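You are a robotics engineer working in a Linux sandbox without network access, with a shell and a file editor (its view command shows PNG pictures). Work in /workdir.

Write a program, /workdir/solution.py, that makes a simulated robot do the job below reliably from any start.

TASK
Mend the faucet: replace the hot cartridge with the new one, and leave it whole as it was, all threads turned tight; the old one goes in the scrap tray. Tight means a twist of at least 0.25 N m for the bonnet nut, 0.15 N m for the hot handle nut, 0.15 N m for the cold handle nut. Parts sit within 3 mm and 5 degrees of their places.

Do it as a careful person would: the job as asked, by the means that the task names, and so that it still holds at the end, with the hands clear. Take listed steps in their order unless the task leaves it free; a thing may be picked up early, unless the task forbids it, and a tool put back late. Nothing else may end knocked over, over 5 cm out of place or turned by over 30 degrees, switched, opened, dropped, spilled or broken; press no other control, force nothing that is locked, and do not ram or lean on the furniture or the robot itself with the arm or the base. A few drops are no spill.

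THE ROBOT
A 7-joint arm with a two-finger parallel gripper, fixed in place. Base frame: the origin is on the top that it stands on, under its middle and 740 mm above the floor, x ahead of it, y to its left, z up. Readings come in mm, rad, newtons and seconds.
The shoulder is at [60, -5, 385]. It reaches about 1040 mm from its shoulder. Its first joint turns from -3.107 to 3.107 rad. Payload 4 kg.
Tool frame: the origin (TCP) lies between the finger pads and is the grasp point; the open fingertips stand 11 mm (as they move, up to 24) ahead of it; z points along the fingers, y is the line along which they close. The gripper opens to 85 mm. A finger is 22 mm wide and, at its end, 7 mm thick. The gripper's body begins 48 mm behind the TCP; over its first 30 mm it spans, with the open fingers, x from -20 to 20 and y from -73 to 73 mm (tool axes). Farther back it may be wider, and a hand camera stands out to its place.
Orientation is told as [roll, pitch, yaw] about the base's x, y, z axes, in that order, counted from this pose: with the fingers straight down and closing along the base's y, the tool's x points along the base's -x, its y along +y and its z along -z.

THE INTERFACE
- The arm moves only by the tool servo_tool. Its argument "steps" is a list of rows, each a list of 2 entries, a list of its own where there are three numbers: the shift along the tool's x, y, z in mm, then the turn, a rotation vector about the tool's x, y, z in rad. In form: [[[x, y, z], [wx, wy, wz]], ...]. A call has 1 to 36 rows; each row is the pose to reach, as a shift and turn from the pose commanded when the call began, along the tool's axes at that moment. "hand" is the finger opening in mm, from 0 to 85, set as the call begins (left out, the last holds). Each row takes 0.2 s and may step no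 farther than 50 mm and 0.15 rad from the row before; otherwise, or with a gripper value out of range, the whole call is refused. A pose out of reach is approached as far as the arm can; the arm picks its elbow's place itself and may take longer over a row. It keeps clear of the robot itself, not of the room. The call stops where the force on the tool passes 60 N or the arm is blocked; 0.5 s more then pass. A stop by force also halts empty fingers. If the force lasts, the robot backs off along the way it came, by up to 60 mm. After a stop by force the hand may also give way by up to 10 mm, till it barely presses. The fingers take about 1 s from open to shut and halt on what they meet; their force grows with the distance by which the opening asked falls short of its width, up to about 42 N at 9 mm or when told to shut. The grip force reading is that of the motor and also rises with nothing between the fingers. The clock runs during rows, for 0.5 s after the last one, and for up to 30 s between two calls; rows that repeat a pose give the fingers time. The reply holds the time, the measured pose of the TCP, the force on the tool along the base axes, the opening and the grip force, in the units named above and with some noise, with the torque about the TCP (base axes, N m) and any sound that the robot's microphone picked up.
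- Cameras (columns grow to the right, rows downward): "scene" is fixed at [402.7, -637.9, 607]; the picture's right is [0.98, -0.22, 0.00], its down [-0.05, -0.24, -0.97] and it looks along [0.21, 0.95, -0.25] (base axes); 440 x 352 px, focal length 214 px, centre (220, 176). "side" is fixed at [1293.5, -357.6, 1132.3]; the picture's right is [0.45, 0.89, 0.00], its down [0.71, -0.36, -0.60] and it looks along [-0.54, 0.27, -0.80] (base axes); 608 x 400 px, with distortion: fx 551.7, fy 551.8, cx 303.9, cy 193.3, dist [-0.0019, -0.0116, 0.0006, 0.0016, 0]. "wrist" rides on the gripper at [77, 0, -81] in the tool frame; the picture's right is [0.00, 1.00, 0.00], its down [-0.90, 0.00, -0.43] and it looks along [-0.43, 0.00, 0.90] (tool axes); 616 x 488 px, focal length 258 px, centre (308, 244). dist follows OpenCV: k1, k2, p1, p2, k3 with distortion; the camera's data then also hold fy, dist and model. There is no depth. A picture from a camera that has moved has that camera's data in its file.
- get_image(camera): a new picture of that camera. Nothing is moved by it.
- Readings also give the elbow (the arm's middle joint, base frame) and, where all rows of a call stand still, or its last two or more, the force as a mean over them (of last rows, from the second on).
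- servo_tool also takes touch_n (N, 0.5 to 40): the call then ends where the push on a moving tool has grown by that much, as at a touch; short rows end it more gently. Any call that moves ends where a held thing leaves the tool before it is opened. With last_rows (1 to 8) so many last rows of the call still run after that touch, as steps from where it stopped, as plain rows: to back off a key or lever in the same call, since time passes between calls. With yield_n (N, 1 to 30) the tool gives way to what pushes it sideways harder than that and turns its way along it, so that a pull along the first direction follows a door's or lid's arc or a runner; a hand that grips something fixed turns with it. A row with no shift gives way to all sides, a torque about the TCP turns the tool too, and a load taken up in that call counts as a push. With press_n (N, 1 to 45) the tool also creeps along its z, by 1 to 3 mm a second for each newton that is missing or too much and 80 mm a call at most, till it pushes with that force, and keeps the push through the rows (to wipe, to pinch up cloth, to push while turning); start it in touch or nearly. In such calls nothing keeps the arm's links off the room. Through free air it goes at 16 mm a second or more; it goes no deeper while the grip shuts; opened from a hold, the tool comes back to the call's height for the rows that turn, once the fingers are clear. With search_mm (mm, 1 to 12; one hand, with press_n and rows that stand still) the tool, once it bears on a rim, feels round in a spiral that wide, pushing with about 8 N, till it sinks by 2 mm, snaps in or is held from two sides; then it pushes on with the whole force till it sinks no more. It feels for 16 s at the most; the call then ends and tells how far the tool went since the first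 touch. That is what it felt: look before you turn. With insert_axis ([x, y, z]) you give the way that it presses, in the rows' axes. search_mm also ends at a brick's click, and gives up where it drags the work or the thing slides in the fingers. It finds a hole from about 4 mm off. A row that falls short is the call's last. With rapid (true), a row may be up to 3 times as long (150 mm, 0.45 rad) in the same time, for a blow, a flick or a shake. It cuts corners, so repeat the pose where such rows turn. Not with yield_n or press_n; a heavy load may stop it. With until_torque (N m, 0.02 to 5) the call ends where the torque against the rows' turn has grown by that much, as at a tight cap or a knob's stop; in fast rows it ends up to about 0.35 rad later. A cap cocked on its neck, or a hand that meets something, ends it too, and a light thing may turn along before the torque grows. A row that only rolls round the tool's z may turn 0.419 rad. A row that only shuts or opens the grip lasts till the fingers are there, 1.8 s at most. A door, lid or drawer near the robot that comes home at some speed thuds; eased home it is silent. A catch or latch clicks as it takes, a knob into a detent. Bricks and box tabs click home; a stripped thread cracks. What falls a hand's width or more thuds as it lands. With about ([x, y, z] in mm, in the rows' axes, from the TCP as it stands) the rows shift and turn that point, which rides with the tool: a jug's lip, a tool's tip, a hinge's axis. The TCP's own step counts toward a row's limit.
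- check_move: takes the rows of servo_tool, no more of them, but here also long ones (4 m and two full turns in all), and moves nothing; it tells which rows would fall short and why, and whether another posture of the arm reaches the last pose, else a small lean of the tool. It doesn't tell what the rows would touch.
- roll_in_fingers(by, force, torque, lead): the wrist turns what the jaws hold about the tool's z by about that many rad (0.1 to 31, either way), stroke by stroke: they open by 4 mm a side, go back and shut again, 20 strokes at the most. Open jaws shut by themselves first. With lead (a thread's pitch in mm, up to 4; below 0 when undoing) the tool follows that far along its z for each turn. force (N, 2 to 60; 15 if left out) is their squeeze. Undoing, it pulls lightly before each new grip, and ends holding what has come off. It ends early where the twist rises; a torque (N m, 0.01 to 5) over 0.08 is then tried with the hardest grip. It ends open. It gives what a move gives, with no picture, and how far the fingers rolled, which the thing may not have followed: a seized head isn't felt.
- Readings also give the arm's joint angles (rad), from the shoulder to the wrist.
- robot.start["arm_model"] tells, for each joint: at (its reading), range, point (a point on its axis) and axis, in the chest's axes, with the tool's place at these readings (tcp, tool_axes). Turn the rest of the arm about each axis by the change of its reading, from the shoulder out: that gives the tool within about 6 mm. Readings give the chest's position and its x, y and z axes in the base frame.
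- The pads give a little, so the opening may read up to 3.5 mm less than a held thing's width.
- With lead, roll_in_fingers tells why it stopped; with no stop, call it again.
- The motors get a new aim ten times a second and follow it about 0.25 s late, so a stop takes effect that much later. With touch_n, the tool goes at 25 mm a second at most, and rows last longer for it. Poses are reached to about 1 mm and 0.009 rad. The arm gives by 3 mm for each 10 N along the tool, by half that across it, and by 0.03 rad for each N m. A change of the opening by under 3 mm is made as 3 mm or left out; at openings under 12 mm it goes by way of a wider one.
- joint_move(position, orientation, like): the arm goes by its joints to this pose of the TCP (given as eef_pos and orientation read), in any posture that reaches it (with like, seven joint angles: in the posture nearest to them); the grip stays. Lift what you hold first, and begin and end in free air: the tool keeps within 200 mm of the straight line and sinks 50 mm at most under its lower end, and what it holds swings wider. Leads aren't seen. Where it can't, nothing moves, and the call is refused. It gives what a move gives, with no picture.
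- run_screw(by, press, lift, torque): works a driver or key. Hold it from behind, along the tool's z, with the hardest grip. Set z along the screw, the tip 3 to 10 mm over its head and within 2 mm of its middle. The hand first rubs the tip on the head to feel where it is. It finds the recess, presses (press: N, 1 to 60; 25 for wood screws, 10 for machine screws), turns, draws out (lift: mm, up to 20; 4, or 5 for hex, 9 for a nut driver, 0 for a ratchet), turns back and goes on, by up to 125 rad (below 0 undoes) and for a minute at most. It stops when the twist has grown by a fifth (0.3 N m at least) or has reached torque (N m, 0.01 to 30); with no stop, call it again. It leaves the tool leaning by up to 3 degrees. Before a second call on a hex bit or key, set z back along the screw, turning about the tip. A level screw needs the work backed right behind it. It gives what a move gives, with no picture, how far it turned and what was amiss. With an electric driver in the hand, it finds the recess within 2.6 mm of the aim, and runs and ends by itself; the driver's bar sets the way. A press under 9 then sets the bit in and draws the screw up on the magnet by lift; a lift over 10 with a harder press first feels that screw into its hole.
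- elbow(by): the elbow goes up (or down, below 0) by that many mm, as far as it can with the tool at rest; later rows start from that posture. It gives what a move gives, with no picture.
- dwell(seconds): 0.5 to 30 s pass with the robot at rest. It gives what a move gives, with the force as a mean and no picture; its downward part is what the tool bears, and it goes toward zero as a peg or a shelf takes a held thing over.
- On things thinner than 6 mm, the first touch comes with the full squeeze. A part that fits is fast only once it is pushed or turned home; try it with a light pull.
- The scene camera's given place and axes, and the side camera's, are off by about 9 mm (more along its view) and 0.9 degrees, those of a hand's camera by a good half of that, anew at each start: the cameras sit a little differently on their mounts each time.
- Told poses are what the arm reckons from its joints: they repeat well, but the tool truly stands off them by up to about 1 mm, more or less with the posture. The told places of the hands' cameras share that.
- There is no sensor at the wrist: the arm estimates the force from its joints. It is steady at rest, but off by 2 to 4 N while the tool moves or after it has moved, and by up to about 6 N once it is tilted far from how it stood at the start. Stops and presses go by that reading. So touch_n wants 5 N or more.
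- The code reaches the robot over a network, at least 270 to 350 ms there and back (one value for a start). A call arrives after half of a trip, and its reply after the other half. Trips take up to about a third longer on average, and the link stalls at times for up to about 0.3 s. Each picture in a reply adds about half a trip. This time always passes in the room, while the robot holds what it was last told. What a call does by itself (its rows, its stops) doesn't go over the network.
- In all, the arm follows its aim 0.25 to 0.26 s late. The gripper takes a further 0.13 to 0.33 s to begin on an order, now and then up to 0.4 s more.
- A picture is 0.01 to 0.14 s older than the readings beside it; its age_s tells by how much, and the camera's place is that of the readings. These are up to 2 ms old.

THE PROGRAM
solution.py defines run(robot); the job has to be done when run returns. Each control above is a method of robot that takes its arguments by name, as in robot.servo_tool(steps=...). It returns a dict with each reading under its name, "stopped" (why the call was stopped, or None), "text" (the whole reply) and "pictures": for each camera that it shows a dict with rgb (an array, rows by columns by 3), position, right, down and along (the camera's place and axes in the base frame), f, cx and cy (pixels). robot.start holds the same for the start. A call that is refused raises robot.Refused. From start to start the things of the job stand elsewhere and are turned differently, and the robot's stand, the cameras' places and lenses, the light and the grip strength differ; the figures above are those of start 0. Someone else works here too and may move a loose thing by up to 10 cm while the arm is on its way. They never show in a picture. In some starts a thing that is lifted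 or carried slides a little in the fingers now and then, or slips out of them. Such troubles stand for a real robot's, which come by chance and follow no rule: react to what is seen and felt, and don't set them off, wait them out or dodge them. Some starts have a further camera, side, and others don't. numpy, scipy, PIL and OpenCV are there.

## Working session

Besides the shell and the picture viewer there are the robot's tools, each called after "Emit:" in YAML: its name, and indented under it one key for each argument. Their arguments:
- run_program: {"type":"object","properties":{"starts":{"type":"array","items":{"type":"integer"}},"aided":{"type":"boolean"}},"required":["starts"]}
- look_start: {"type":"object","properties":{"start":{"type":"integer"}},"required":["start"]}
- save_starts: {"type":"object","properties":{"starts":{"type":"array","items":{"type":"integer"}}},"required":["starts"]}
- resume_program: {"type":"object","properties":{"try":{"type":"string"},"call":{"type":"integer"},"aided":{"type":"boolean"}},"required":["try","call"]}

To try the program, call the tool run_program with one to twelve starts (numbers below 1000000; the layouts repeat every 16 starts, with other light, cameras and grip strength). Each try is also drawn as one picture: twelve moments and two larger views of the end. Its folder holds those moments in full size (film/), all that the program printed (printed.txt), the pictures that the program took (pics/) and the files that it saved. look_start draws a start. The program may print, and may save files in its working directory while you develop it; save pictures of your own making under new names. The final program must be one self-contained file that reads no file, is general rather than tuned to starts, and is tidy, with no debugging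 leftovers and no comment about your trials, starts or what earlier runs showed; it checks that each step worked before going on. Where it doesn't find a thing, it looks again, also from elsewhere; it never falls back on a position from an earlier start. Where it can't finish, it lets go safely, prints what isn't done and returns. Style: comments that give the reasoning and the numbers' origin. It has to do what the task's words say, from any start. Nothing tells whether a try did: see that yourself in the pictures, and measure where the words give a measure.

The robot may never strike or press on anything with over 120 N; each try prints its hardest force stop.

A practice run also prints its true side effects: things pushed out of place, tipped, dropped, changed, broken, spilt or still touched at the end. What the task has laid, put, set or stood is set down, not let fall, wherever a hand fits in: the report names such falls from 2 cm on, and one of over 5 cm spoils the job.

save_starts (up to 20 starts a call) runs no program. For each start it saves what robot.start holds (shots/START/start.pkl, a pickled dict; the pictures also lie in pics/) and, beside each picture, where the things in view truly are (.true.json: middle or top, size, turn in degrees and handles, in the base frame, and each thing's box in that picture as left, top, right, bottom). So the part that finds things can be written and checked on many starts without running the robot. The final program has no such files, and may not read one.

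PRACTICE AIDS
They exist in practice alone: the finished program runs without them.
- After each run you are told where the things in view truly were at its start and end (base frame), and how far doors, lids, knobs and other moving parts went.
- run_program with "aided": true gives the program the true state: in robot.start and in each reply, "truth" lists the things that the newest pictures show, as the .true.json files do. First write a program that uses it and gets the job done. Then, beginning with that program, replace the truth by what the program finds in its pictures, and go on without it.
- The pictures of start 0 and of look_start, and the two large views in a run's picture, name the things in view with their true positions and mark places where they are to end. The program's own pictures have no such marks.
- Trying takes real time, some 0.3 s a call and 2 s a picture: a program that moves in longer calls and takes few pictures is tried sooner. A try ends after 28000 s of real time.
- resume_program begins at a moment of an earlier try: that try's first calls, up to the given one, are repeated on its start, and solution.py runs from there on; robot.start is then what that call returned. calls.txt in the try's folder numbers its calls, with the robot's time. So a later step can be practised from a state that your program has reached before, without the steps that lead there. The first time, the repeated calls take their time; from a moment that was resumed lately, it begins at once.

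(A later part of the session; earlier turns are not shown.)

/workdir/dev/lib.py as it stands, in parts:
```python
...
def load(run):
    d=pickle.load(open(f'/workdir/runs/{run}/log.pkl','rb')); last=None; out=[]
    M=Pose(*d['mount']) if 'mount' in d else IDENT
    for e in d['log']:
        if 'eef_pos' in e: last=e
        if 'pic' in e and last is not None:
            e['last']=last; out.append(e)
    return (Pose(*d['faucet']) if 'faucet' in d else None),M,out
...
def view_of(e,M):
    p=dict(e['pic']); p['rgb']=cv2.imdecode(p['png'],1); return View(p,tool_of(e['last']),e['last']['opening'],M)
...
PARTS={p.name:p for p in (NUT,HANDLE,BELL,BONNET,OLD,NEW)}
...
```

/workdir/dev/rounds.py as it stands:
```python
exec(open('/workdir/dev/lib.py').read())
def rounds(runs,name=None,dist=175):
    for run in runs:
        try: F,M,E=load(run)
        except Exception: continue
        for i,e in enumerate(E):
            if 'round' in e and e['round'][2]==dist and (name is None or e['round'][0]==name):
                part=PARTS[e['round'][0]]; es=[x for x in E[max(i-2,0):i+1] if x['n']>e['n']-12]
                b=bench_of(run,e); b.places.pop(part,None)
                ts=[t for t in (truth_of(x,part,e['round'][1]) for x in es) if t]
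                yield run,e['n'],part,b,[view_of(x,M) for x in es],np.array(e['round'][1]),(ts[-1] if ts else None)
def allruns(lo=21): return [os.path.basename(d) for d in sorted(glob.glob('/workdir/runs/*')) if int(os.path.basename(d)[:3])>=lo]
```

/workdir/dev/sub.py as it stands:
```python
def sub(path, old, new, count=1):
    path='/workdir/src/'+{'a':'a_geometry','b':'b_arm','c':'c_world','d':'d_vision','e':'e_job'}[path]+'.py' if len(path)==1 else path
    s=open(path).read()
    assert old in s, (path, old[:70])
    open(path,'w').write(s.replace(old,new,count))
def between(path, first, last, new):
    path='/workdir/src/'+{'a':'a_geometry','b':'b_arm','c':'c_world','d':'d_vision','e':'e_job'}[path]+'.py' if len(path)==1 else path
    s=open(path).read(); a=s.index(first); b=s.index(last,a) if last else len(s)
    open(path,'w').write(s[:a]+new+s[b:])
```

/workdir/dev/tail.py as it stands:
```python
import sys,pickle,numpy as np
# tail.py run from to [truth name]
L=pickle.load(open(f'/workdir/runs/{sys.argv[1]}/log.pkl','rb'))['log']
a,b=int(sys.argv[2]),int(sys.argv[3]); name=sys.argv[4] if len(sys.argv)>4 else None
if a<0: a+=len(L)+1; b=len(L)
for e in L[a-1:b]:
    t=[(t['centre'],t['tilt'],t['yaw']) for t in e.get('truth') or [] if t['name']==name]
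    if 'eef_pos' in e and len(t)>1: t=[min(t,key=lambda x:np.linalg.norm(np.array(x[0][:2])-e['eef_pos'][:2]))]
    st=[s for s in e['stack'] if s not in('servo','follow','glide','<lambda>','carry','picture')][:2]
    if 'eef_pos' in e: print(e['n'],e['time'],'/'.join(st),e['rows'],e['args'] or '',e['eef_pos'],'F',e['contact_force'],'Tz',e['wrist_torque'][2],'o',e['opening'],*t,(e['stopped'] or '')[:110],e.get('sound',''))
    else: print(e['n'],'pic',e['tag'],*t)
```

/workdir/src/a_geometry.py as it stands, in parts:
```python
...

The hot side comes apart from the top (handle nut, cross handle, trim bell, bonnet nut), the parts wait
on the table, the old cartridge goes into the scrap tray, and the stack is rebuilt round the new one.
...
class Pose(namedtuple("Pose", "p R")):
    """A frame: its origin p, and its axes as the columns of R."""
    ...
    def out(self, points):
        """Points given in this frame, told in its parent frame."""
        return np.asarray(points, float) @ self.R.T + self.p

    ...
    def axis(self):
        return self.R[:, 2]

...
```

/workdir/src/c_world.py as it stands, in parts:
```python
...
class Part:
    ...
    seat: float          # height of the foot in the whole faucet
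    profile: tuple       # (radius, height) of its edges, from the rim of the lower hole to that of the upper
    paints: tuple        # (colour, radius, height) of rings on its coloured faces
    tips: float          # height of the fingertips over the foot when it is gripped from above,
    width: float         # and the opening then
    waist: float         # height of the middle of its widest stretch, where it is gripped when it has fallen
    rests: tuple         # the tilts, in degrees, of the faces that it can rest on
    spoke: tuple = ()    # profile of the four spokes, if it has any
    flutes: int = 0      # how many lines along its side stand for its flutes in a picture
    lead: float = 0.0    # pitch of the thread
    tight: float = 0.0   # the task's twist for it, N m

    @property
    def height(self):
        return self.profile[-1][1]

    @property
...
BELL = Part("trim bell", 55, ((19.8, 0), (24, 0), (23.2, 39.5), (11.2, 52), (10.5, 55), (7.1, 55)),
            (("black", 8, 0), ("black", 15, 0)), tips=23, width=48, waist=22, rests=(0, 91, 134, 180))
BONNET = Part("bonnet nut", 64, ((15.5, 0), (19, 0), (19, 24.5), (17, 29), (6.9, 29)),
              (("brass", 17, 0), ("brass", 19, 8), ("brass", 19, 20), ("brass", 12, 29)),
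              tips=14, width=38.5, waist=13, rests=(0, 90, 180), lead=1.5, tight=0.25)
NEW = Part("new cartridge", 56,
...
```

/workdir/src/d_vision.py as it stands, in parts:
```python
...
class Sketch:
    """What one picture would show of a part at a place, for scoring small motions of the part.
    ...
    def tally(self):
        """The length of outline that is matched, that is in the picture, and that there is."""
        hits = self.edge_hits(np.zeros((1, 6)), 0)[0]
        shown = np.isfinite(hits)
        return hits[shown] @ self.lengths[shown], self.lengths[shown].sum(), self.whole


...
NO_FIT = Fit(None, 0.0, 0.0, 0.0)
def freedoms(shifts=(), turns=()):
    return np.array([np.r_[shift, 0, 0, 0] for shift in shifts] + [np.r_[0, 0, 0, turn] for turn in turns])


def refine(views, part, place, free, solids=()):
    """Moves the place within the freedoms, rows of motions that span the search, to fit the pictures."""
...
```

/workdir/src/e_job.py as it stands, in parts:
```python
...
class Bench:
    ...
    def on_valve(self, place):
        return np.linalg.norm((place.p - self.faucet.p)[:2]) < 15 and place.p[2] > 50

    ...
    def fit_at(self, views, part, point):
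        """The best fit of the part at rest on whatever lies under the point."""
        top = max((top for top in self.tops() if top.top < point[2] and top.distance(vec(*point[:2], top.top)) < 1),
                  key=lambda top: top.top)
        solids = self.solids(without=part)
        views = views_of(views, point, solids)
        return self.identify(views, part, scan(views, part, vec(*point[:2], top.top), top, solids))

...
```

```bash
cd /workdir; cat > /tmp/x.py <<'E'
exec(open('/workdir/dev/rounds.py').read())
import time
variants={k:replace(BONNET,flutes=k) for k in (0,8,12,18)}
for run,n,part,b,views,point,t in rounds(allruns(21),'bonnet nut'):
    if t is None or b.on_valve(Pose(point,np.eye(3))) or np.linalg.norm(point-t['centre'])>30: continue
    if run=='033_start0' and n>1012: continue
    s=f"{run} {n} t{t['tilt']} y{t['yaw']:.0f}"
    for k,p in variants.items():
        fit=b.fit_at(views,p,point)
        if fit.place is None: s+=' | none'; continue
        mid=fit.place.out(part.middle)
        s+=' | %3d %4d d%.1f %.0f %.2f'%(np.degrees(fit.place.tilt),np.degrees(np.arctan2(*fit.place.axis[1::-1])),np.linalg.norm(mid-t['centre']),fit.score,fit.agreement)
    print(s)
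E
python3 /tmp/x.py
```

```text
< truncated: earlier output is in /tmp/bash_jobs.1000/986721be9293/stdout >
44 |   0    0 d6.5 377 0.43
029_start2 802 t18 y-36 |   0    0 d6.4 367 0.46 |   0    0 d6.4 370 0.44 |   0    0 d6.4 367 0.43 |   0    0 d6.4 367 0.42
029_start2 808 t18 y-36 |   0    0 d6.3 377 0.47 |   0    0 d6.3 376 0.45 |   0    0 d6.3 375 0.44 |   0    0 d6.3 375 0.42
029_start2 826 t18 y-162 |   0    0 d6.1 357 0.45 |   0    0 d6.1 358 0.43 |   0    0 d6.1 358 0.42 |   0    0 d6.1 352 0.41
029_start2 832 t18 y-162 |   0    0 d6.0 354 0.45 |   0    0 d5.9 353 0.43 |   0    0 d5.9 352 0.42 |   0    0 d5.9 344 0.40
029_start2 849 t18 y99 |   0    0 d6.3 377 0.47 |   0    0 d6.3 380 0.45 |   0    0 d6.3 375 0.44 |   0    0 d6.2 376 0.42
029_start2 855 t18 y99 |   0    0 d6.3 389 0.48 |   0    0 d6.3 388 0.46 |   0    0 d6.2 387 0.45 |   0    0 d6.4 384 0.43
029_start2 872 t18 y57 |   0    0 d6.2 382 0.47 |   0    0 d6.2 379 0.44 |   0    0 d6.2 377 0.43 |   0    0 d6.2 385 0.42
029_start2 878 t18 y57 |   0    0 d6.3 404 0.49 |   0    0 d6.3 407 0.47 |   0    0 d6.2 405 0.46 |   0    0 d6.2 409 0.45
029_start2 896 t18 y27 |   0    0 d6.1 363 0.46 |   0    0 d6.1 361 0.43 |   0    0 d6.1 360 0.42 |   0    0 d6.1 359 0.41
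029_start2 902 t18 y27 |   0    0 d6.2 382 0.48 |   0    0 d6.2 384 0.46 |   0    0 d6.2 379 0.44 |   0    0 d6.2 377 0.43
029_start2 919 t18 y-83 |   0    0 d6.5 384 0.48 |   0    0 d6.5 388 0.46 |   0    0 d6.5 382 0.44 |   0    0 d6.5 380 0.43
029_start2 934 t18 y-83 |   0    0 d6.3 376 0.47 |   0    0 d6.3 376 0.45 |   0    0 d6.3 372 0.43 |   0    0 d6.3 368 0.42
029_start2 940 t18 y-83 |   0    0 d6.5 378 0.47 |   0    0 d6.6 381 0.45 |   0    0 d6.5 376 0.44 |   0    0 d6.4 371 0.42
029_start2 958 t18 y146 |   0    0 d6.5 344 0.44 |   0    0 d6.6 341 0.42 |   0    0 d6.5 341 0.41 |   0    0 d6.5 340 0.40
029_start2 964 t18 y146 |   0    0 d6.5 377 0.47 |   0    0 d6.5 378 0.45 |   0    0 d6.5 376 0.44 |   0    0 d6.5 374 0.42
029_start2 981 t18 y117 |   0    0 d6.3 362 0.46 |   0    0 d6.3 363 0.44 |   0    0 d6.3 359 0.42 |   0    0 d6.3 356 0.41
029_start2 987 t18 y117 |   0    0 d6.5 380 0.47 |   0    0 d6.5 381 0.45 |   0    0 d6.5 379 0.44 |   0    0 d6.4 373 0.42
029_start2 1004 t19 y4 |   0    0 d6.3 373 0.46 |   0    0 d6.3 376 0.44 |   0    0 d6.3 376 0.43 |   0    0 d6.3 375 0.42
029_start2 1010 t19 y4 |   0    0 d6.3 392 0.48 |   0    0 d6.3 393 0.46 |   0    0 d6.3 396 0.45 |   0    0 d6.3 390 0.43
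029_start2 1028 t18 y-26 |   0    0 d6.3 370 0.46 |   0    0 d6.2 375 0.45 |   0    0 d6.1 371 0.43 |   0    0 d6.1 368 0.42
029_start2 1034 t18 y-26 |   0    0 d6.3 376 0.47 |   0    0 d6.3 379 0.45 |   0    0 d6.3 378 0.44 |   0    0 d6.3 371 0.42
029_start2 1052 t17 y-154 |   0    0 d6.1 382 0.47 |   0    0 d6.1 382 0.45 |   0    0 d6.1 377 0.44 |   0    0 d6.0 380 0.42
029_start2 1058 t17 y-154 |   0    0 d6.1 407 0.50 |   0    0 d6.1 407 0.47 |   0    0 d6.1 405 0.46 |   0    0 d6.1 405 0.45
029_start2 1076 t18 y155 |   0    0 d6.0 388 0.48 |   0    0 d6.0 389 0.46 |   0    0 d6.0 392 0.45 |   0    0 d6.0 386 0.43
029_start2 1091 t18 y155 |   0    0 d6.0 378 0.47 |   0    0 d6.0 379 0.45 |   0    0 d6.0 380 0.44 |   0    0 d6.0 374 0.42
029_start2 1097 t18 y155 |   0    0 d6.1 397 0.49 |   0    0 d6.1 400 0.47 |   0    0 d6.0 401 0.46 |   0    0 d6.1 394 0.44
029_start2 1115 t18 y118 |   0    0 d6.0 373 0.47 |   0    0 d6.0 372 0.44 |   0    0 d6.0 368 0.43 |   0    0 d5.9 366 0.42
029_start2 1121 t18 y118 |   0    0 d5.9 379 0.47 |   0    0 d5.9 378 0.45 |   0    0 d5.9 377 0.44 |   0    0 d5.9 374 0.42
029_start2 1139 t18 y5 |   0    0 d6.0 370 0.46 |   0    0 d6.0 374 0.44 |   0    0 d6.0 367 0.43 |   0    0 d6.0 363 0.41
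029_start2 1145 t18 y5 |   0    0 d6.1 381 0.47 |   0    0 d6.1 385 0.46 |   0    0 d6.0 380 0.44 |   0    0 d6.0 374 0.42
029_start2 1162 t17 y-37 |   0    0 d6.2 368 0.46 |   0    0 d6.2 370 0.44 |   0    0 d6.1 367 0.43 |   0    0 d6.1 365 0.42
029_start2 1168 t17 y-37 |   0    0 d6.3 382 0.47 |   0    0 d6.3 382 0.45 |   0    0 d6.3 378 0.44 |   0    0 d6.2 376 0.42
Still running in the background as job /tmp/bash_jobs.1000/986721be9293 (pid 7817).
```

```bash
kill -- -$(cat /tmp/bash_jobs.1000/986721be9293/pid); cd /workdir; grep -v 029_start2 /tmp/bash_jobs.1000/986721be9293/stdout | head -30; sed -i "s/allruns(21)/allruns(30)/" /tmp/x.py; timeout 550 python3 /tmp/x.py | cut -c1-170
```

```text
025_start11 224 t0 y38 |   0    0 d0.7 520 0.62 |   0    0 d0.7 523 0.60 |   0    0 d0.8 523 0.58 |   0    0 d0.7 528 0.57
028_start20 276 t0 y56 |   0    0 d0.5 568 0.63 |   0    0 d0.5 577 0.61 |   0    0 d0.5 583 0.60 |   0    0 d0.5 592 0.58
029_start12 233 t180 y89 | 180    0 d1.5 339 0.67 | 180    0 d1.4 337 0.62 | 180    0 d1.5 337 0.60 | 180    0 d1.5 337 0.57
029_start12 239 t180 y89 | 180    0 d1.5 331 0.66 | 180    0 d1.5 328 0.61 | 180    0 d1.5 329 0.59 | 180    0 d1.5 328 0.56
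029_start12 261 t180 y165 | 180    0 d0.5 492 0.66 | 180    0 d0.5 497 0.62 | 180    0 d0.5 494 0.60 | 180    0 d0.5 501 0.58
029_start12 267 t180 y165 | 180    0 d0.6 489 0.66 | 180    0 d0.6 491 0.61 | 180    0 d0.6 490 0.60 | 180    0 d0.5 497 0.58
030_start56 226 t0 y-49 |   0    0 d0.7 554 0.62 |   0    0 d0.7 564 0.60 |   0    0 d0.7 570 0.59 |   0    0 d0.7 576 0.57
030_start63 257 t90 y48 |  89  138 d0.7 348 0.52 |  89  138 d0.7 415 0.48 |  89  138 d0.7 418 0.43 |  89  138 d0.7 522 0.45
030_start63 263 t90 y48 |  89  138 d0.9 344 0.51 |  89  138 d0.8 417 0.48 |  89  138 d0.8 424 0.44 |  89  138 d0.7 532 0.46
030_start63 280 t90 y20 |  89  110 d1.2 379 0.54 |  89  110 d1.2 448 0.49 |  89  110 d1.2 468 0.46 |  89  110 d1.4 544 0.46
030_start63 286 t90 y20 |  89  110 d1.1 361 0.55 |  89  110 d1.1 424 0.49 |  89  110 d1.1 457 0.47 |  89  110 d1.2 494 0.44
030_start63 304 t180 y63 | 180    0 d1.1 456 0.63 | 180    0 d1.1 460 0.59 | 180    0 d1.1 465 0.58 | 180    0 d1.1 469 0.55
030_start63 310 t180 y63 | 180    0 d1.4 459 0.63 | 180    0 d1.4 463 0.59 | 180    0 d1.4 468 0.58 | 180    0 d1.4 470 0.56
030_start63 329 t90 y150 |  89  149 d2.8 187 0.31 |  89   59 d1.1 465 0.50 |  89   59 d1.1 499 0.49 |  89   59 d1.1 626 0.52
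030_start63 335 t90 y150 |  89  149 d2.7 190 0.31 |  89   59 d1.1 457 0.50 |  89   59 d1.1 494 0.48 |  89   59 d1.1 617 0.51
030_start63 352 t90 y166 |  89   75 d1.3 333 0.51 |  89   75 d1.3 461 0.52 |  89   75 d1.3 511 0.51 |  89   75 d1.3 533 0.47
030_start63 358 t90 y166 |  89   75 d1.2 339 0.50 |  89   75 d1.2 468 0.52 |  89   74 d1.3 512 0.51 |  89   75 d1.2 553 0.48
030_start63 375 t0 y64 |   0    0 d1.2 533 0.60 |   0    0 d1.2 544 0.58 |   0    0 d1.2 549 0.57 |   0    0 d1.3 555 0.56
031_start0 299 t180 y-85 | 180    0 d0.8 453 0.62 | 180    0 d0.8 463 0.59 | 180    0 d0.8 461 0.57 | 180    0 d0.9 464 0.55
031_start0 310 t180 y-85 | 180    0 d0.5 515 0.69 | 180    0 d0.5 523 0.65 | 180    0 d0.5 523 0.63 | 180    0 d0.5 530 0.61
031_start0 321 t180 y-85 | 180    0 d0.5 485 0.65 | 180    0 d0.5 492 0.62 | 180    0 d0.5 493 0.60 | 180    0 d0.5 495 0.58
031_start0 327 t180 y-85 | 180    0 d0.6 452 0.63 | 180    0 d0.6 462 0.59 | 180    0 d0.6 461 0.57 | 180    0 d0.6 466 0.55
031_start12 282 t90 y-98 |  89  -91 d1.4 214 0.36 |  89  172 d1.1 482 0.57 |  89  172 d1.1 556 0.58 |  89  172 d1.3 617 0.54
031_start12 288 t90 y-98 |  89  -96 d1.6 194 0.33 |  89  172 d1.1 461 0.56 |  89  173 d1.1 534 0.57 |  89  172 d1.3 605 0.54
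031_start12 294 t90 y-98 |  89  -94 d1.8 204 0.34 |  89  172 d1.1 465 0.56 |  89  172 d1.0 531 0.56 |  89  172 d1.2 616 0.54
031_start12 300 t90 y-98 |  89 -100 d1.5 194 0.33 |  89  172 d1.2 461 0.56 |  89  172 d1.0 536 0.57 |  89  172 d1.2 615 0.54
031_start12 311 t90 y-98 |  89  172 d1.1 437 0.61 |  89  172 d1.3 544 0.58 |  89  172 d1.1 589 0.56 |  89  172 d1.1 700 0.56
033_start0 367 t180 y93 | 180    0 d1.0 494 0.71 | 180    0 d1.0 492 0.67 | 180    0 d1.0 490 0.64 | 180    0 d1.0 491 0.62
033_start0 373 t180 y93 | 180    0 d1.0 489 0.71 | 180    0 d1.0 488 0.66 | 180    0 d1.0 487 0.64 | 180    0 d1.1 487 0.61
033_start0 414 t90 y-75 |   0    0 d6.3 211 0.30 |  89   15 d1.3 371 0.47 |  89   15 d1.3 427 0.47 |  89   14 d1.2 478 0.46
033_start0 857 t90 y83 |   0    0 d4.7 223 0.33 |  89   -7 d0.9 367 0.45 |  89   -8 d0.9 398 0.44 |  89   -8 d1.0 524 0.47
033_start0 879 t90 y105 |  89  -75 d6.7 249 0.46 |  89   15 d1.1 410 0.50 |  89   15 d1.2 453 0.49 |  89   15 d1.1 512 0.47
033_start0 885 t90 y105 |  89  104 d11.3 231 0.45 |  89   15 d1.2 398 0.50 |  89   15 d1.2 447 0.49 |  89   15 d1.1 481 0.47
033_start0 906 t90 y104 |   0    0 d5.7 208 0.32 |  89   14 d1.1 390 0.50 |  89   14 d1.1 438 0.50 |  89   14 d1.1 496 0.48
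033_start0 927 t90 y105 |  89  -80 d2.1 212 0.35 |  89   14 d1.3 381 0.46 |  89   14 d1.3 433 0.46 |  89   14 d1.3 520 0.47
033_start0 933 t90 y105 |  89  -78 d2.1 214 0.36 |  89   14 d1.3 371 0.44 |  89   14 d1.3 409 0.44 |  89   14 d1.3 514 0.46
033_start0 956 t90 y101 |  89  -82 d2.0 215 0.35 |  89   10 d1.5 422 0.50 |  89   10 d1.6 468 0.49 |  89   10 d1.5 519 0.47
033_start0 962 t90 y101 |  89  -79 d2.1 206 0.34 |  89   10 d1.4 419 0.50 |  89   10 d1.4 460 0.49 |  89   11 d1.4 523 0.47
033_start0 985 t90 y102 |   0    0 d4.8 217 0.31 |  89   11 d0.9 386 0.47 |  89   11 d0.9 411 0.45 |  89   11 d0.9 522 0.47
033_start0 1006 t90 y134 |  89  133 d3.3 221 0.37 |  89   43 d0.6 391 0.47 |  89   42 d0.6 440 0.47 |  89   43 d0.7 527 0.48
033_start0 1012 t90 y134 |   0    0 d4.8 212 0.30 |  89   43 d0.7 388 0.47 |  89   42 d0.7 440 0.47 |  89   43 d0.7 523 0.48
033_start12 444 t0 y-33 |   0    0 d0.5 648 0.70 |   0    0 d0.5 657 0.67 |   0    0 d0.5 660 0.65 |   0    0 d0.5 671 0.64
033_start12 974 t0 y-76 |   0    0 d0.7 618 0.68 |   0    0 d0.7 629 0.65 |   0    0 d0.7 629 0.63 |   0    0 d0.7 641 0.62
```

```bash
cd /workdir; python3 - <<'E'
exec(open('dev/sub.py').read())
sub('c',"tips=14, width=38.5, waist=13, rests=(0, 90, 180), lead=1.5","tips=14, width=38.5, waist=13, rests=(0, 90, 180), flutes=10, lead=1.5")
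sub('c',"# how many lines along its side stand for its flutes in a picture","# how many lines along its side stand for its flutes, or streaks of light, in a picture")
E
cat > /tmp/x.py <<'E'
exec(open('/workdir/dev/rounds.py').read())
P=PARTS[sys.argv[1]]
variants={k:replace(P,flutes=k) for k in eval(sys.argv[2])}
last=None
for run,n,part,b,views,point,t in rounds(allruns(28),sys.argv[1]):
    if t is None or b.on_valve(Pose(point,np.eye(3))) or np.linalg.norm(point-t['centre'])>30: continue
    if last==(run,t['centre']): continue
    last=(run,t['centre'])
    s=f"{run} {n} t{t['tilt']} y{t['yaw']:.0f}"
    for k,p in variants.items():
        fit=b.fit_at(views,p,point)
        if fit.place is None: s+=' | none'; continue
        mid=fit.place.out(part.middle)
        s+=' | %3d %4d d%.1f %.0f %.2f'%(np.degrees(fit.place.tilt),np.degrees(np.arctan2(*fit.place.axis[1::-1])),np.linalg.norm(mid-t['centre']),fit.score,fit.agreement)
    print(s,flush=True)
E
(timeout 500 python3 /tmp/x.py "trim bell" "(0,8)" > /tmp/bell.txt &  timeout 500 python3 /tmp/x.py "handle nut" "(8,12,16)" > /tmp/nut.txt; wait); cat /tmp/bell.txt /tmp/nut.txt
```

```text
029_start2 393 t0 y-60 |   0    0 d0.9 567 0.58 |   0    0 d0.8 528 0.46
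029_start2 2248 t90 y125 |  91  123 d17.4 127 0.31 |  91   35 d1.3 372 0.40
030_start49 181 t90 y-70 |  91 -159 d0.7 377 0.53 |  91 -159 d0.8 533 0.46
030_start51 285 t90 y-116 |  91  -26 d0.5 382 0.53 |  91  -26 d0.5 477 0.43
030_start51 310 t0 y32 |   0    0 d0.5 630 0.63 |   0    0 d0.5 579 0.49
031_start12 476 t90 y135 |  91 -134 d0.5 404 0.57 |  91 -134 d0.5 527 0.47
031_start12 517 t90 y116 |  91 -153 d0.9 470 0.62 |  91 -153 d1.0 629 0.53
031_start12 536 t90 y72 |  91  161 d0.9 401 0.51 |  91  161 d0.8 490 0.43
031_start12 565 t0 y-108 |   0    0 d0.5 631 0.63 |   0    0 d0.6 580 0.49
033_start0 566 t90 y170 |  91 -100 d0.9 406 0.52 |  91 -100 d0.9 543 0.46
033_start0 591 t90 y95 |  91 -174 d0.5 332 0.49 |  91 -174 d0.5 450 0.43
033_start0 612 t0 y151 |   0    0 d1.0 584 0.60 |   0    0 d1.0 546 0.46
033_start0 1256 t90 y117 |  91   27 d0.6 265 0.45 |  91   27 d0.6 469 0.44
033_start0 1280 t90 y-138 |  91  131 d1.3 398 0.52 |  91  131 d1.3 496 0.42
033_start0 1302 t0 y41 |   0    0 d0.7 549 0.57 |   0    0 d0.7 504 0.44
033_start12 614 t0 y-75 |   0    0 d1.4 589 0.62 |   0    0 d1.4 541 0.48
028_start4 357 t180 y178 | 180    0 d1.8 164 0.42 | 180    0 d1.8 165 0.41 | 180    0 d1.8 161 0.38
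028_start4 405 t180 y179 | 180    0 d1.9 166 0.42 | 180    0 d1.8 167 0.41 | 180    0 d1.9 161 0.38
028_start4 429 t180 y179 | 180    0 d1.5 163 0.41 | 180    0 d1.5 167 0.41 | 180    0 d1.6 161 0.38
028_start4 453 t180 y178 | 180    0 d1.3 173 0.44 | 180    0 d1.3 174 0.43 | 180    0 d1.3 173 0.41
028_start4 477 t180 y175 | 180    0 d1.6 211 0.53 | 180    0 d1.6 209 0.51 | 180    0 d1.6 213 0.49
028_start4 507 t90 y-135 |  89  -47 d2.8 144 0.42 |  89  -47 d2.9 151 0.40 |  89  -45 d2.7 208 0.46
029_start12 191 t0 y80 |   0    0 d0.6 344 0.52 |   0    0 d0.6 340 0.50 |   0    0 d0.7 338 0.49
029_start2 208 t180 y-33 |   0    0 d4.6 26 0.29 |   0    0 d3.9 30 0.32 |   0    0 d3.9 28 0.31
030_start49 109 t0 y80 |   0    0 d0.9 346 0.50 |   0    0 d0.9 350 0.49 |   0    0 d0.9 337 0.47
031_start0 185 t180 y154 | 180    0 d0.9 185 0.45 | 180    0 d0.9 187 0.43 | 180    0 d0.9 186 0.42
031_start0 196 t180 y154 | 180    0 d1.0 184 0.45 | 180    0 d1.0 185 0.43 | 180    0 d1.0 183 0.42
031_start0 214 t180 y165 | 180    0 d0.4 180 0.44 | 180    0 d0.3 173 0.41 | 180    0 d0.3 176 0.40
031_start0 233 t90 y120 |  89   28 d1.6 132 0.38 |  89   28 d1.5 160 0.39 |  89   28 d1.6 183 0.40
031_start0 257 t0 y-159 |   0    0 d0.8 330 0.48 |   0    0 d0.8 327 0.46 |   0    0 d0.8 326 0.45
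031_start12 187 t90 y128 |  89   35 d1.3 167 0.48 |  89   36 d1.4 202 0.50 |  89   37 d1.5 232 0.50
031_start12 217 t90 y129 |  89 -141 d2.0 126 0.35 |  89 -141 d2.1 137 0.34 |  89   38 d1.1 238 0.47
031_start12 229 t90 y130 |  89   38 d1.1 214 0.50 |  89   37 d1.2 222 0.47 |  89   38 d1.1 281 0.52
031_start12 253 t90 y131 |  89   40 d1.5 207 0.48 |  89   40 d1.6 250 0.50 |  89   40 d1.5 275 0.50
033_start0 242 t90 y3 |  89  -82 d2.4 133 0.43 |  89  -82 d2.6 130 0.39 |  89  -83 d2.4 175 0.43
033_start0 294 t90 y-146 |  89  122 d1.1 121 0.32 |  89  126 d1.1 119 0.30 |  89  122 d1.0 160 0.33
033_start0 325 t0 y-159 |   0    0 d1.1 311 0.47 |   0    0 d1.1 309 0.45 |   0    0 d1.1 305 0.44
033_start0 696 t180 y-75 | 180    0 d1.6 191 0.46 | 180    0 d1.6 190 0.44 | 180    0 d1.6 190 0.42
033_start0 723 t90 y-60 |  89   30 d1.9 104 0.38 |  89   30 d0.9 109 0.37 |  89   30 d2.0 135 0.37
033_start0 799 t90 y-90 |  89    1 d2.1 105 0.29 |  89    0 d2.4 131 0.32 |  89    1 d2.2 144 0.32
033_start0 827 t0 y38 |   0    0 d0.3 314 0.45 |   0    0 d0.5 315 0.45 |   0    0 d0.2 308 0.43
033_start12 278 t180 y-173 | 180    0 d1.1 179 0.60 | 180    0 d1.0 179 0.58 | 180    0 d1.1 178 0.56
033_start12 303 t180 y128 | 180    0 d0.4 183 0.44 | 180    0 d0.4 182 0.42 | 180    0 d0.4 182 0.41
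033_start12 330 t90 y90 |  89    4 d1.4 136 0.35 |  89    4 d1.4 172 0.38 |  89    4 d1.4 173 0.36
033_start12 355 t90 y124 |  89   28 d1.3 138 0.38 |  89   30 d1.0 158 0.39 |  89   28 d1.4 192 0.41
033_start12 374 t90 y28 |  89  -62 d1.1 119 0.34 |  89  -60 d1.2 137 0.34 |  89  -59 d1.0 149 0.34
033_start12 401 t0 y142 |   0    0 d0.5 340 0.49 |   0    0 d0.5 335 0.47 |   0    0 d0.5 336 0.46
033_start12 852 t180 y45 | 180    0 d6.4 31 0.24 |  89  -96 d6.6 24 0.24 | 180    0 d3.3 38 0.25
033_start12 880 t90 y-90 |  89    4 d1.4 82 0.29 |  89    1 d1.8 111 0.29 |  89    4 d1.4 119 0.31
033_start12 905 t90 y-163 |  89  -72 d1.2 131 0.35 |  89  -73 d1.2 165 0.38 |  89  -73 d1.2 168 0.37
033_start12 931 t0 y-133 |   0    0 d0.7 321 0.46 |   0    0 d0.8 315 0.45 |   0    0 d1.0 314 0.44
```

```bash
cd /workdir; cat > /tmp/x.py <<'E'
exec(open('/workdir/dev/rounds.py').read())
for run,n,part,b,views,point,t in rounds(allruns(25)[int(sys.argv[1])::2]):
    if t is not None and np.linalg.norm(point-t['centre'])<30: continue
    if part is BELL: part=replace(BELL,flutes=6)
    g=Pose(point,np.eye(3))
    fit=b.fit_at(views,part,point) if not b.on_valve(g) else NO_FIT
    if fit.place is None: print(run,n,part.name,'none'); continue
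    print(run,n,part.name,'%d %.0f %.2f %.2f'%(np.degrees(fit.place.tilt),*fit[1:]), t and np.round(fit.place.out(part.middle)-t['centre']),flush=True)
E
(timeout 500 python3 /tmp/x.py 0 > /tmp/bell.txt &  timeout 500 python3 /tmp/x.py 1 > /tmp/nut.txt; wait); cat /tmp/bell.txt /tmp/nut.txt
dev/py <<'E'
import re
runs=[os.path.basename(d) for d in sorted(glob.glob('/workdir/runs/03*'))]
B6=replace(BELL,flutes=6)
for run in runs:
    F,M,E=load(run); s=run
    for e in E:
        for tag,name,pl,extra in e.get('notes',[]):
            if name=='trim bell' and tag in('track','in hand'):
                v=view_of(e,M); out=[]
                for p in (BELL,B6):
                    m,sh,w=Sketch(v,p,refine([v],p,Pose(*pl),freedoms(2*np.eye(3)[:2])).place).tally(); out.append('%.2f'%(m/max(sh,1)))
                s+=' '+tag[0]+'/'.join(out)
    print(s)
E
```

```text
028_start4 525 handle nut 89 -48 0.10 0.59 [-22. 138.  -1.]
028_start4 543 handle nut 180 19 0.05 0.57 [-108.  304.   -2.]
028_start4 550 handle nut 89 -13 0.19 1.00 [163. -72.  -1.]
028_start4 568 handle nut 0 47 0.22 0.79 [210.  36.  47.]
028_start4 580 handle nut 180 -14 0.17 1.00 [194. -34.  47.]
028_start4 586 handle nut 89 8 0.27 0.80 [178. -19.  52.]
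028_start4 599 handle nut 180 -73 0.05 0.96 [242.  47.  -6.]
028_start4 624 handle nut 89 -6 0.10 0.84 [-232.  325.    3.]
028_start4 639 handle nut 89 -12 0.16 0.63 [ 13. 173.  52.]
028_start4 676 handle nut 89 -48 0.11 0.65 [230.  30.  -1.]
028_start4 689 handle nut 180 17 0.04 0.59 [-108.  302.   -2.]
028_start4 696 handle nut 89 -1 0.26 0.05 [177. -35.  -1.]
028_start4 714 handle nut 0 43 0.21 0.77 [211.  36.  47.]
028_start4 726 handle nut 89 -38 0.12 0.59 [-23. 139.  -1.]
028_start4 738 handle nut 180 -22 0.15 1.00 [194. -34.  47.]
028_start4 756 handle nut 89 9 0.22 1.00 [150. -16.  52.]
029_start2 184 handle nut 89 8 0.18 0.94 [-55. -18.  58.]
029_start2 196 handle nut 0 41 0.21 1.00 [-50. -86.  53.]
029_start2 214 handle nut 89 16 0.41 0.07 [158. -17.   5.]
029_start2 227 handle nut 180 -63 0.08 1.00 [-246.  184.    0.]
029_start2 234 handle nut 180 -89 0.03 1.00 [342. 185.   0.]
031_start0 208 handle nut 180 132 0.35 1.00 [-0. -1.  0.]
033_start12 212 cross handle 0 277 0.47 1.00 None
033_start12 234 cross handle 0 294 0.49 1.00 [1. 1. 0.]
033_start12 687 cross handle 0 239 0.43 1.00 None
033_start12 693 cross handle 0 255 0.45 1.00 None
033_start12 715 cross handle 0 290 0.49 1.00 [0. 0. 0.]
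031_start12 505 trim bell 91 352 0.40 0.92 [-1.  5.  1.]
031_start12 682 cross handle 0 294 0.49 1.00 None
031_start12 688 cross handle 0 311 0.51 1.00 None
031_start12 728 cross handle 0 317 0.52 1.00 None
031_start12 734 cross handle 0 303 0.50 1.00 None
031_start12 751 cross handle 0 305 0.50 1.00 None
031_start12 757 cross handle 0 317 0.52 1.00 None
031_start12 774 cross handle 0 311 0.51 1.00 None
031_start12 789 cross handle 0 305 0.50 1.00 None
031_start12 795 cross handle 0 299 0.50 1.00 None
031_start12 813 cross handle 0 311 0.52 1.00 None
031_start12 819 cross handle 0 324 0.53 1.00 None
031_start12 859 cross handle 0 321 0.53 1.00 None
031_start12 865 cross handle 0 323 0.53 1.00 None
031_start12 882 cross handle 0 326 0.53 1.00 None
031_start12 888 cross handle 0 318 0.53 1.00 None
031_start12 905 cross handle 0 330 0.54 1.00 None
031_start12 911 cross handle 0 329 0.54 1.00 None
031_start12 966 cross handle 0 310 0.51 1.00 None
031_start12 972 cross handle 0 310 0.51 1.00 None
031_start12 989 cross handle 0 327 0.53 1.00 None
031_start12 995 cross handle 0 328 0.54 1.00 None
031_start12 1036 cross handle 0 317 0.52 1.00 None
031_start12 1042 cross handle 0 310 0.51 1.00 None
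031_start12 1166 cross handle 0 309 0.51 1.00 None
031_start12 1172 cross handle 0 301 0.50 1.00 None
031_start12 1212 cross handle 0 305 0.51 1.00 None
031_start12 1218 cross handle 0 311 0.51 1.00 None
031_start12 1319 cross handle 0 313 0.52 1.00 None
031_start12 1325 cross handle 0 313 0.52 1.00 None
031_start12 1342 cross handle 0 303 0.50 1.00 None
031_start12 1348 cross handle 0 309 0.51 1.00 None
031_start12 1388 cross handle 0 304 0.51 1.00 None
031_start12 1403 cross handle 0 312 0.51 1.00 None
031_start12 1409 cross handle 0 310 0.51 1.00 None
031_start12 1449 cross handle 0 291 0.49 1.00 None
031_start12 1455 cross handle 0 300 0.50 1.00 None
031_start12 1495 cross handle 0 309 0.51 1.00 None
031_start12 1501 cross handle 0 304 0.50 1.00 None
031_start12 1579 cross handle 0 299 0.50 1.00 None
031_start12 1585 cross handle 0 310 0.51 1.00 None
031_start12 1602 cross handle 0 302 0.50 1.00 None
031_start12 1608 cross handle 0 286 0.48 1.00 None
031_start12 1648 cross handle 0 305 0.50 1.00 None
031_start12 1654 cross handle 0 304 0.50 1.00 None
031_start12 1694 cross handle 0 306 0.51 1.00 None
031_start12 1709 cross handle 0 307 0.51 1.00 None
031_start12 1715 cross handle 0 309 0.51 1.00 None
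031_start12 1755 cross handle 0 318 0.52 1.00 None
031_start12 1761 cross handle 0 299 0.50 1.00 None
031_start12 1847 cross handle 0 311 0.51 1.00 None
031_start12 1862 cross handle 0 303 0.50 1.00 None
031_start12 1868 cross handle 0 311 0.51 1.00 None
031_start12 1931 cross handle 0 304 0.50 1.00 None
031_start12 1937 cross handle 0 303 0.50 1.00 None
031_start12 1954 cross handle 0 302 0.50 1.00 None
031_start12 1960 cross handle 0 305 0.50 1.00 None
031_start12 2000 cross handle 0 297 0.50 1.00 None
031_start12 2015 cross handle 0 306 0.50 1.00 None
031_start12 2021 cross handle 0 304 0.50 1.00 None
031_start12 2038 cross handle 0 306 0.51 1.00 None
031_start12 2044 cross handle 0 302 0.50 1.00 None
031_start12 2061 cross handle 0 300 0.50 1.00 None
031_start12 2067 cross handle 0 294 0.49 1.00 None
031_start12 2108 cross handle 0 305 0.50 1.00 None
031_start12 2114 cross handle 0 305 0.50 1.00 None
031_start12 2154 cross handle 0 310 0.51 1.00 None
031_start12 2169 cross handle 0 308 0.51 1.00 None
031_start12 2175 cross handle 0 307 0.51 1.00 None
031_start12 2238 cross handle 0 291 0.49 1.00 None
031_start12 2244 cross handle 0 302 0.50 1.00 None
031_start12 2261 cross handle 0 306 0.51 1.00 None
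031_start12 2267 cross handle 0 304 0.50 1.00 None
031_start12 2284 cross handle 0 317 0.52 1.00 None
031_start12 2290 cross handle 0 313 0.51 1.00 None
031_start12 2460 trim bell 91 387 0.41 1.00 None
031_start12 2471 trim bell 91 448 0.46 0.97 None
031_start12 2482 trim bell 91 458 0.45 1.00 None
031_start12 2488 trim bell 91 431 0.44 1.00 None
031_start12 2507 trim bell 0 534 0.48 1.00 None
033_start0 189 cross handle 0 -37 0.10 1.00 [  9. -24.   0.]
033_start0 391 bonnet nut 180 469 0.59 1.00 None
030_start48 t0.60/0.48 t0.64/0.52 i0.58/0.47
030_start49
030_start51 t0.61/0.49 t0.59/0.50 t0.60/0.48 i0.59/0.48
030_start53 t0.59/0.48 t0.58/0.48 i0.56/0.43
030_start54 t0.60/0.49 t0.59/0.48 i0.50/0.40
030_start55 t0.61/0.50 t0.61/0.49 i0.58/0.50
030_start56 t0.58/0.47 t0.58/0.49 i0.56/0.47
030_start62 t0.64/0.52 t0.64/0.53 i0.57/0.45
030_start63 t0.58/0.46 t0.58/0.46 i0.50/0.39
031_start0 t0.63/0.52
031_start12 t0.67/0.54 t0.57/0.48 t0.59/0.51 t0.59/0.50 t0.60/0.49 t0.58/0.46 t0.58/0.47Traceback (most recent call last):
  File "/tmp/_s.py", line 6, in <module>
    F,M,E=load(run); s=run
          ~~~~^^^^^
  File "<string>", line 6, in load
FileNotFoundError: [Errno 2] No such file or directory: '/workdir/runs/032_start0/log.pkl'
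```

```bash
cd /workdir; python3 dev/tail.py 033_start0 733 790 "hot handle nut" | cut -c1-250; dev/py <<'E'
L=pickle.load(open('/workdir/runs/033_start0/log.pkl','rb'))['log']
for e in L[738:775]:
    if 'eef_pos' in e: print(e['n'],[k for k in e.keys()] if e['n']==739 else '',e.get('joints') or e.get('joint angles'),e['orientation'])
E
```

```text
733 pic  ([501.0, -69.0, 13.0], 90, -60.0)
734 pic  ([501.0, -69.0, 13.0], 90, -60.0)
735 pic  ([501.0, -69.0, 13.0], 90, -60.0)
736 pic  ([501.0, -69.0, 13.0], 90, -60.0)
737 1862.2 grip/hover 1 {'hand': 49.0} [485.9, -117.0, 116.4] F [-1.3, 0.0, -0.1] Tz 0.0 o 49.2 ([501.0, -69.0, 13.0], 90, -60.0)  
738 1866.3 travel/hover 16  [471.1, -89.3, 45.4] F [-1.6, -0.8, 0.6] Tz 0.07 o 49.2 ([501.0, -69.0, 13.0], 90, -60.0)  
739 1867.6 line/settle 2  [473.9, -87.8, 42.0] F [-3.0, -0.6, 1.2] Tz -0.06 o 49.2 ([501.0, -69.0, 13.0], 90, -60.0)  
740 1870.0 feel/go_round 8 {'touch_n': 8} [491.4, -76.1, 25.8] F [-2.6, -0.7, 0.3] Tz 0.02 o 49.2 ([501.0, -69.0, 13.0], 90, -60.0)  
741 1871.9 grip/close_on 1 {'hand': 0.0} [491.8, -76.4, 25.9] F [-3.0, -0.9, 0.5] Tz 0.01 o 24.8 ([502.0, -70.0, 12.0], 90, -60.0)  
742 1876.3 lift_off/take 10  [491.2, -76.1, 88.6] F [-2.9, -0.2, -2.0] Tz -0.23 o 24.8 ([501.0, -70.0, 75.0], 90, -60.0)  
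743 pic  ([501.0, -70.0, 75.0], 90, -60.0)
744 pic  ([501.0, -70.0, 75.0], 90, -60.0)
745 pic  ([501.0, -70.0, 75.0], 90, -60.0)
746 1889.0 travel/set_down 22  [480.4, 205.5, 229.1] F [-2.2, -0.2, -0.1] Tz 0.05 o 24.8 ([491.0, 207.0, 215.0], 91, -93.0)  
747 1893.3 travel/set_down 14  [382.0, 201.8, 65.2] F [-2.4, -0.6, 0.7] Tz 0.13 o 24.8 ([394.0, 202.0, 51.0], 90, -88.0)  
748 1894.5 line/settle 2  [382.4, 201.7, 60.6] F [-2.7, -0.7, 0.8] Tz 0.28 o 24.8 ([394.0, 202.0, 47.0], 90, -90.0)  
749 1899.5 feel/set_down 22 {'touch_n': 6.0} [382.9, 201.7, 26.5] F [-3.5, -1.7, 0.5] Tz 0.23 o 24.8 ([394.0, 202.0, 12.0], 90, -93.0) stopped in row 20: the force on the tool changed by as much as was asked; the commanded pose now lies on the r 
750 1900.9 grip/let_go 1 {'hand': 49.0} [383.1, 201.7, 26.4] F [-3.1, -1.9, -0.4] Tz 0.21 o 48.8 ([394.0, 201.0, 13.0], 90, -90.0)  
751 1902.8 line/back_off 5  [359.3, 201.3, 45.3] F [-1.2, -0.1, -1.8] Tz -0.06 o 48.8 ([394.0, 201.0, 13.0], 90, -90.0)  
752 1907.5 travel/look_from 19  [378.9, 220.6, 97.6] F [-0.8, 0.8, -1.9] Tz 0.05 o 48.8 ([394.0, 201.0, 13.0], 90, -90.0)  
753 pic  ([394.0, 201.0, 13.0], 90, -90.0)
754 1912.1 travel/look_from 16  [373.4, 189.0, 97.6] F [-1.1, 1.5, -1.7] Tz 0.12 o 48.8 ([394.0, 201.0, 13.0], 90, -90.0)  
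755 pic  ([394.0, 201.0, 13.0], 90, -90.0)
756 1916.6 travel/look_from 16  [398.1, 180.3, 97.5] F [0.4, 0.9, -1.4] Tz 0.0 o 48.8 ([394.0, 201.0, 13.0], 90, -90.0)  
757 1918.3 travel/look_from 4  [390.9, 184.0, 97.6] F [0.9, 0.5, -1.4] Tz 0.13 o 48.8 ([394.0, 201.0, 13.0], 90, -90.0)  
758 1921.1 wait/persist 0 {'seconds': 2} [391.0, 184.0, 97.6] F [0.9, 0.6, -1.4] Tz 0.12 o 48.8 ([394.0, 201.0, 13.0], 90, -90.0)  
759 1922.6 grip/free_hand 1 {'hand': 68.8} [391.0, 184.0, 97.6] F [0.8, 0.6, -1.4] Tz 0.13 o 68.8 ([394.0, 201.0, 13.0], 90, -90.0)  
760 1924.6 line/back_off 6  [391.4, 183.8, 142.3] F [-1.5, 0.7, -2.2] Tz 0.13 o 68.8 ([394.0, 201.0, 13.0], 90, -90.0)  
761 1927.3 travel/look_from 9  [387.2, 192.6, 185.3] F [0.8, 0.5, -1.2] Tz 0.03 o 68.8 ([394.0, 201.0, 13.0], 90, -90.0)  
762 1929.1 travel/look_from 5  [390.7, 184.7, 152.9] F [-1.4, 0.3, -1.7] Tz 0.09 o 68.8 ([394.0, 201.0, 13.0], 90, -90.0)  
763 1932.0 wait/persist 0 {'seconds': 2} [390.6, 184.9, 152.8] F [-1.5, 0.3, -1.8] Tz 0.1 o 68.8 ([394.0, 201.0, 13.0], 90, -90.0)  
764 1933.6 grip/free_hand 1 {'hand': 85.0} [390.6, 184.9, 152.8] F [-1.5, 0.4, -1.7] Tz 0.1 o 85.2 ([394.0, 201.0, 13.0], 90, -90.0)  
765 1935.7 line/back_off 6  [390.6, 185.7, 198.3] F [-0.2, 0.9, -2.7] Tz -0.02 o 85.2 ([394.0, 201.0, 13.0], 90, -90.0)  
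766 1938.0 travel/look_from 8  [387.0, 192.9, 194.8] F [-1.6, -0.4, -1.4] Tz 0.15 o 85.2 ([394.0, 201.0, 13.0], 90, -90.0)  
767 1939.7 travel/look_from 4  [390.2, 185.2, 198.5] F [-2.0, -1.0, -2.3] Tz 0.12 o 85.2 ([394.0, 201.0, 13.0], 90, -90.0)  
768 1942.5 wait/persist 0 {'seconds': 2} [390.2, 185.2, 198.5] F [-1.8, -1.0, -2.3] Tz 0.13 o 85.2 ([394.0, 201.0, 13.0], 90, -90.0)  
769 1943.6 grip/free_hand 1 {'hand': 85.0} [390.2, 185.2, 198.5] F [-1.9, -1.1, -2.3] Tz 0.12 o 85.2 ([394.0, 201.0, 13.0], 90, -90.0)  
770 1945.7 line/back_off 6  [390.2, 185.4, 243.6] F [-2.4, -0.7, -2.2] Tz -0.01 o 85.2 ([394.0, 201.0, 13.0], 90, -90.0)  
771 1947.9 travel/look_from 8  [386.2, 192.1, 205.1] F [-1.1, 0.6, 0.3] Tz 0.21 o 85.2 ([394.0, 201.0, 13.0], 90, -90.0)  
772 1949.8 travel/look_from 5  [390.9, 185.7, 243.7] F [-0.7, 0.6, -2.6] Tz 0.07 o 85.2 ([394.0, 201.0, 13.0], 90, -90.0)  
773 1952.6 wait/persist 0 {'seconds': 2} [390.8, 185.8, 243.5] F [-0.4, 0.9, -2.5] Tz 0.1 o 85.2 ([394.0, 201.0, 13.0], 90, -90.0)  
774 1953.7 grip/free_hand 1 {'hand': 85.0} [390.8, 185.8, 243.5] F [-0.4, 0.8, -2.5] Tz 0.1 o 85.2 ([394.0, 201.0, 13.0], 90, -90.0)  
775 1955.7 line/back_off 6  [390.8, 186.0, 288.5] F [0.0, -0.6, -1.3] Tz 0.03 o 85.2 ([394.0, 201.0, 13.0], 90, -90.0)  
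776 1958.1 travel/look_from 10  [387.0, 193.8, 214.9] F [0.0, -0.2, -1.1] Tz 0.19 o 85.2 ([394.0, 201.0, 13.0], 90, -90.0)  
777 1960.2 travel/look_from 6  [389.3, 188.9, 257.6] F [-2.4, 0.2, -2.1] Tz -0.06 o 85.2 ([394.0, 201.0, 13.0], 90, -90.0)  
778 1963.0 wait/persist 0 {'seconds': 2} [389.2, 188.9, 257.4] F [-2.4, 0.4, -2.1] Tz -0.07 o 85.2 ([394.0, 201.0, 13.0], 90, -90.0)  
779 1964.0 grip/free_hand 1 {'hand': 85.0} [389.2, 188.9, 257.4] F [-2.4, 0.3, -2.1] Tz -0.07 o 85.2 ([394.0, 201.0, 13.0], 90, -90.0)  
780 1966.1 line/back_off 6  [389.5, 189.3, 302.4] F [-0.8, 0.2, -2.7] Tz 0.05 o 85.2 ([394.0, 201.0, 13.0], 90, -90.0)  
781 1968.4 travel/look_from 10  [385.6, 195.9, 228.0] F [-1.0, -0.4, -1.8] Tz 0.17 o 85.2 ([394.0, 201.0, 13.0], 90, -90.0)  
782 1970.6 travel/look_from 7  [388.9, 190.7, 284.7] F [-1.6, 1.1, -2.0] Tz 0.12 o 85.2 ([394.0, 201.0, 13.0], 90, -90.0)  
783 1973.5 wait/persist 0 {'seconds': 2} [388.9, 190.8, 284.4] F [-1.5, 1.1, -2.0] Tz 0.12 o 85.2 ([394.0, 201.0, 13.0], 90, -90.0)  
784 1974.5 grip/free_hand 1 {'hand': 85.0} [388.9, 190.8, 284.4] F [-1.5, 1.1, -2.0] Tz 0.12 o 85.2 ([394.0, 201.0, 13.0], 90, -90.0)  
785 1976.6 line/back_off 6  [389.5, 191.0, 329.6] F [-1.2, 1.1, -3.1] Tz 0.04 o 85.2 ([394.0, 201.0, 13.0], 90, -90.0)  
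786 1978.3 unfold/travel 5  [387.2, 191.5, 396.5] F [-1.4, 0.3, -1.6] Tz 0.07 o 85.2 ([394.0, 201.0, 13.0], 90, -90.0)  
787 2000.8 unfold/travel 0 {'position': [508.5358233408272, 36.27140995282953, 420.0], 'orientation': [0, 0, -3.06090198625824], 'like': [0.08069066733155313, 0.3, 0, 1.5, 0, 1.3, 0]} [508.7, 36.1, 419.5] F [-2.8, 2.9, -3.1] Tz 0.09 o 85.2 ([394.0, 2
788 2006.1 travel/look_from 21  [384.3, 199.5, 194.8] F [-1.4, 0.5, -0.9] Tz 0.1 o 85.2 ([394.0, 201.0, 13.0], 90, -90.0)  
789 pic  ([394.0, 201.0, 13.0], 90, -90.0)
790 2010.7 travel/look_from 16  [397.1, 196.3, 194.9] F [-0.6, 0.9, -0.7] Tz 0.11 o 85.2 ([394.0, 201.0, 13.0], 90, -90.0)  
739 ['stopped', 'text', 'time', 'eef_pos', 'orientation', 'contact_force', 'wrist_torque', 'opening', 'grasp_force', 'joint angles', 'elbow', "joints allow a turn about the tool's z of", 'chest position', 'chest axes', 'truth', 'n', 'call', 'stack', 'args', 'rows', 'tag'] [-1.335, 1.417, -0.661, 2.236, 0.644, -0.4, 1.11] [-0.002, 0.899, -2.611]
740  [-1.262, 1.454, -0.646, 2.197, 0.616, -0.443, 1.112] [-0.002, 0.899, -2.611]
741  [-1.262, 1.452, -0.648, 2.197, 0.616, -0.443, 1.112] [-0.002, 0.899, -2.611]
742  [-1.279, 1.29, -0.724, 2.279, 0.564, -0.396, 1.042] [-0.002, 0.898, -2.611]
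746  [0.202, 0.74, -0.78, 2.464, -0.937, -1.183, 0.482] [0.009, 0.88, -3.009]
747  [0.592, 1.522, -0.703, 2.492, -0.937, -1.946, -0.105] [0.002, 0.904, -3.129]
748  [0.607, 1.513, -0.672, 2.485, -0.93, -1.915, -0.122] [0.002, 0.9, -3.129]
749  [0.742, 1.508, -0.466, 2.429, -0.888, -1.752, -0.269] [0.002, 0.9, -3.129]
750  [0.742, 1.508, -0.466, 2.429, -0.888, -1.752, -0.269] [0.002, 0.9, -3.129]
751  [0.848, 1.477, -0.483, 2.485, -0.993, -1.744, -0.372] [0.002, 0.9, -3.129]
752  [-0.021, 1.009, -0.967, 2.046, -1.92, -0.831, 0.574] [-0.004, -0.004, 2.283]
754  [-0.171, 1.122, -1.143, 2.108, -1.794, -0.995, 1.915] [-0.004, -0.003, -2.599]
756  [-0.281, 1.559, -1.592, 2.054, -1.59, -1.581, 3.06] [0.002, 0.002, -1.45]
757  [-0.267, 1.552, -1.585, 2.065, -1.599, -1.574, 2.702] [-0.003, 0.0, -1.782]
758  [-0.267, 1.552, -1.587, 2.065, -1.599, -1.574, 2.704] [-0.003, 0.0, -1.782]
759  [-0.267, 1.552, -1.587, 2.065, -1.599, -1.574, 2.704] [-0.003, 0.0, -1.782]
760  [-0.269, 1.468, -1.665, 2.047, -1.707, -1.606, 2.716] [-0.003, 0.0, -1.782]
761  [-0.131, 1.681, -2.049, 2.019, -1.682, -2.051, 3.061] [0.002, -0.002, -1.335]
762  [-0.244, 1.539, -1.773, 2.04, -1.695, -1.74, 2.798] [-0.002, -0.004, -1.676]
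763  [-0.244, 1.541, -1.773, 2.04, -1.695, -1.74, 2.798] [-0.002, -0.004, -1.676]
764  [-0.243, 1.541, -1.775, 2.04, -1.695, -1.74, 2.798] [-0.002, -0.004, -1.676]
765  [-0.239, 1.457, -1.848, 2.0, -1.798, -1.775, 2.806] [-0.002, -0.004, -1.676]
766  [-0.131, 1.656, -2.059, 2.012, -1.705, -2.047, 3.058] [0.003, 0.002, -1.333]
767  [-0.223, 1.492, -1.887, 2.004, -1.782, -1.827, 2.793] [0.0, -0.005, -1.672]
768  [-0.225, 1.494, -1.888, 2.004, -1.782, -1.829, 2.794] [0.0, -0.005, -1.671]
769  [-0.225, 1.494, -1.888, 2.004, -1.782, -1.829, 2.794] [0.0, -0.005, -1.671]
770  [-0.241, 1.361, -1.902, 1.948, -1.897, -1.798, 2.833] [0.0, -0.005, -1.672]
771  [-0.131, 1.63, -2.068, 2.002, -1.733, -2.047, 3.058] [0.001, -0.002, -1.33]
772  [-0.243, 1.351, -1.892, 1.946, -1.901, -1.785, 2.841] [0.002, -0.007, -1.668]
773  [-0.243, 1.351, -1.89, 1.946, -1.901, -1.784, 2.834] [0.002, -0.005, -1.675]
774  [-0.243, 1.351, -1.89, 1.946, -1.901, -1.784, 2.834] [0.002, -0.005, -1.675]
775  [-0.243, 1.276, -1.953, 1.878, -1.981, -1.833, 2.861] [0.002, -0.005, -1.675]
```

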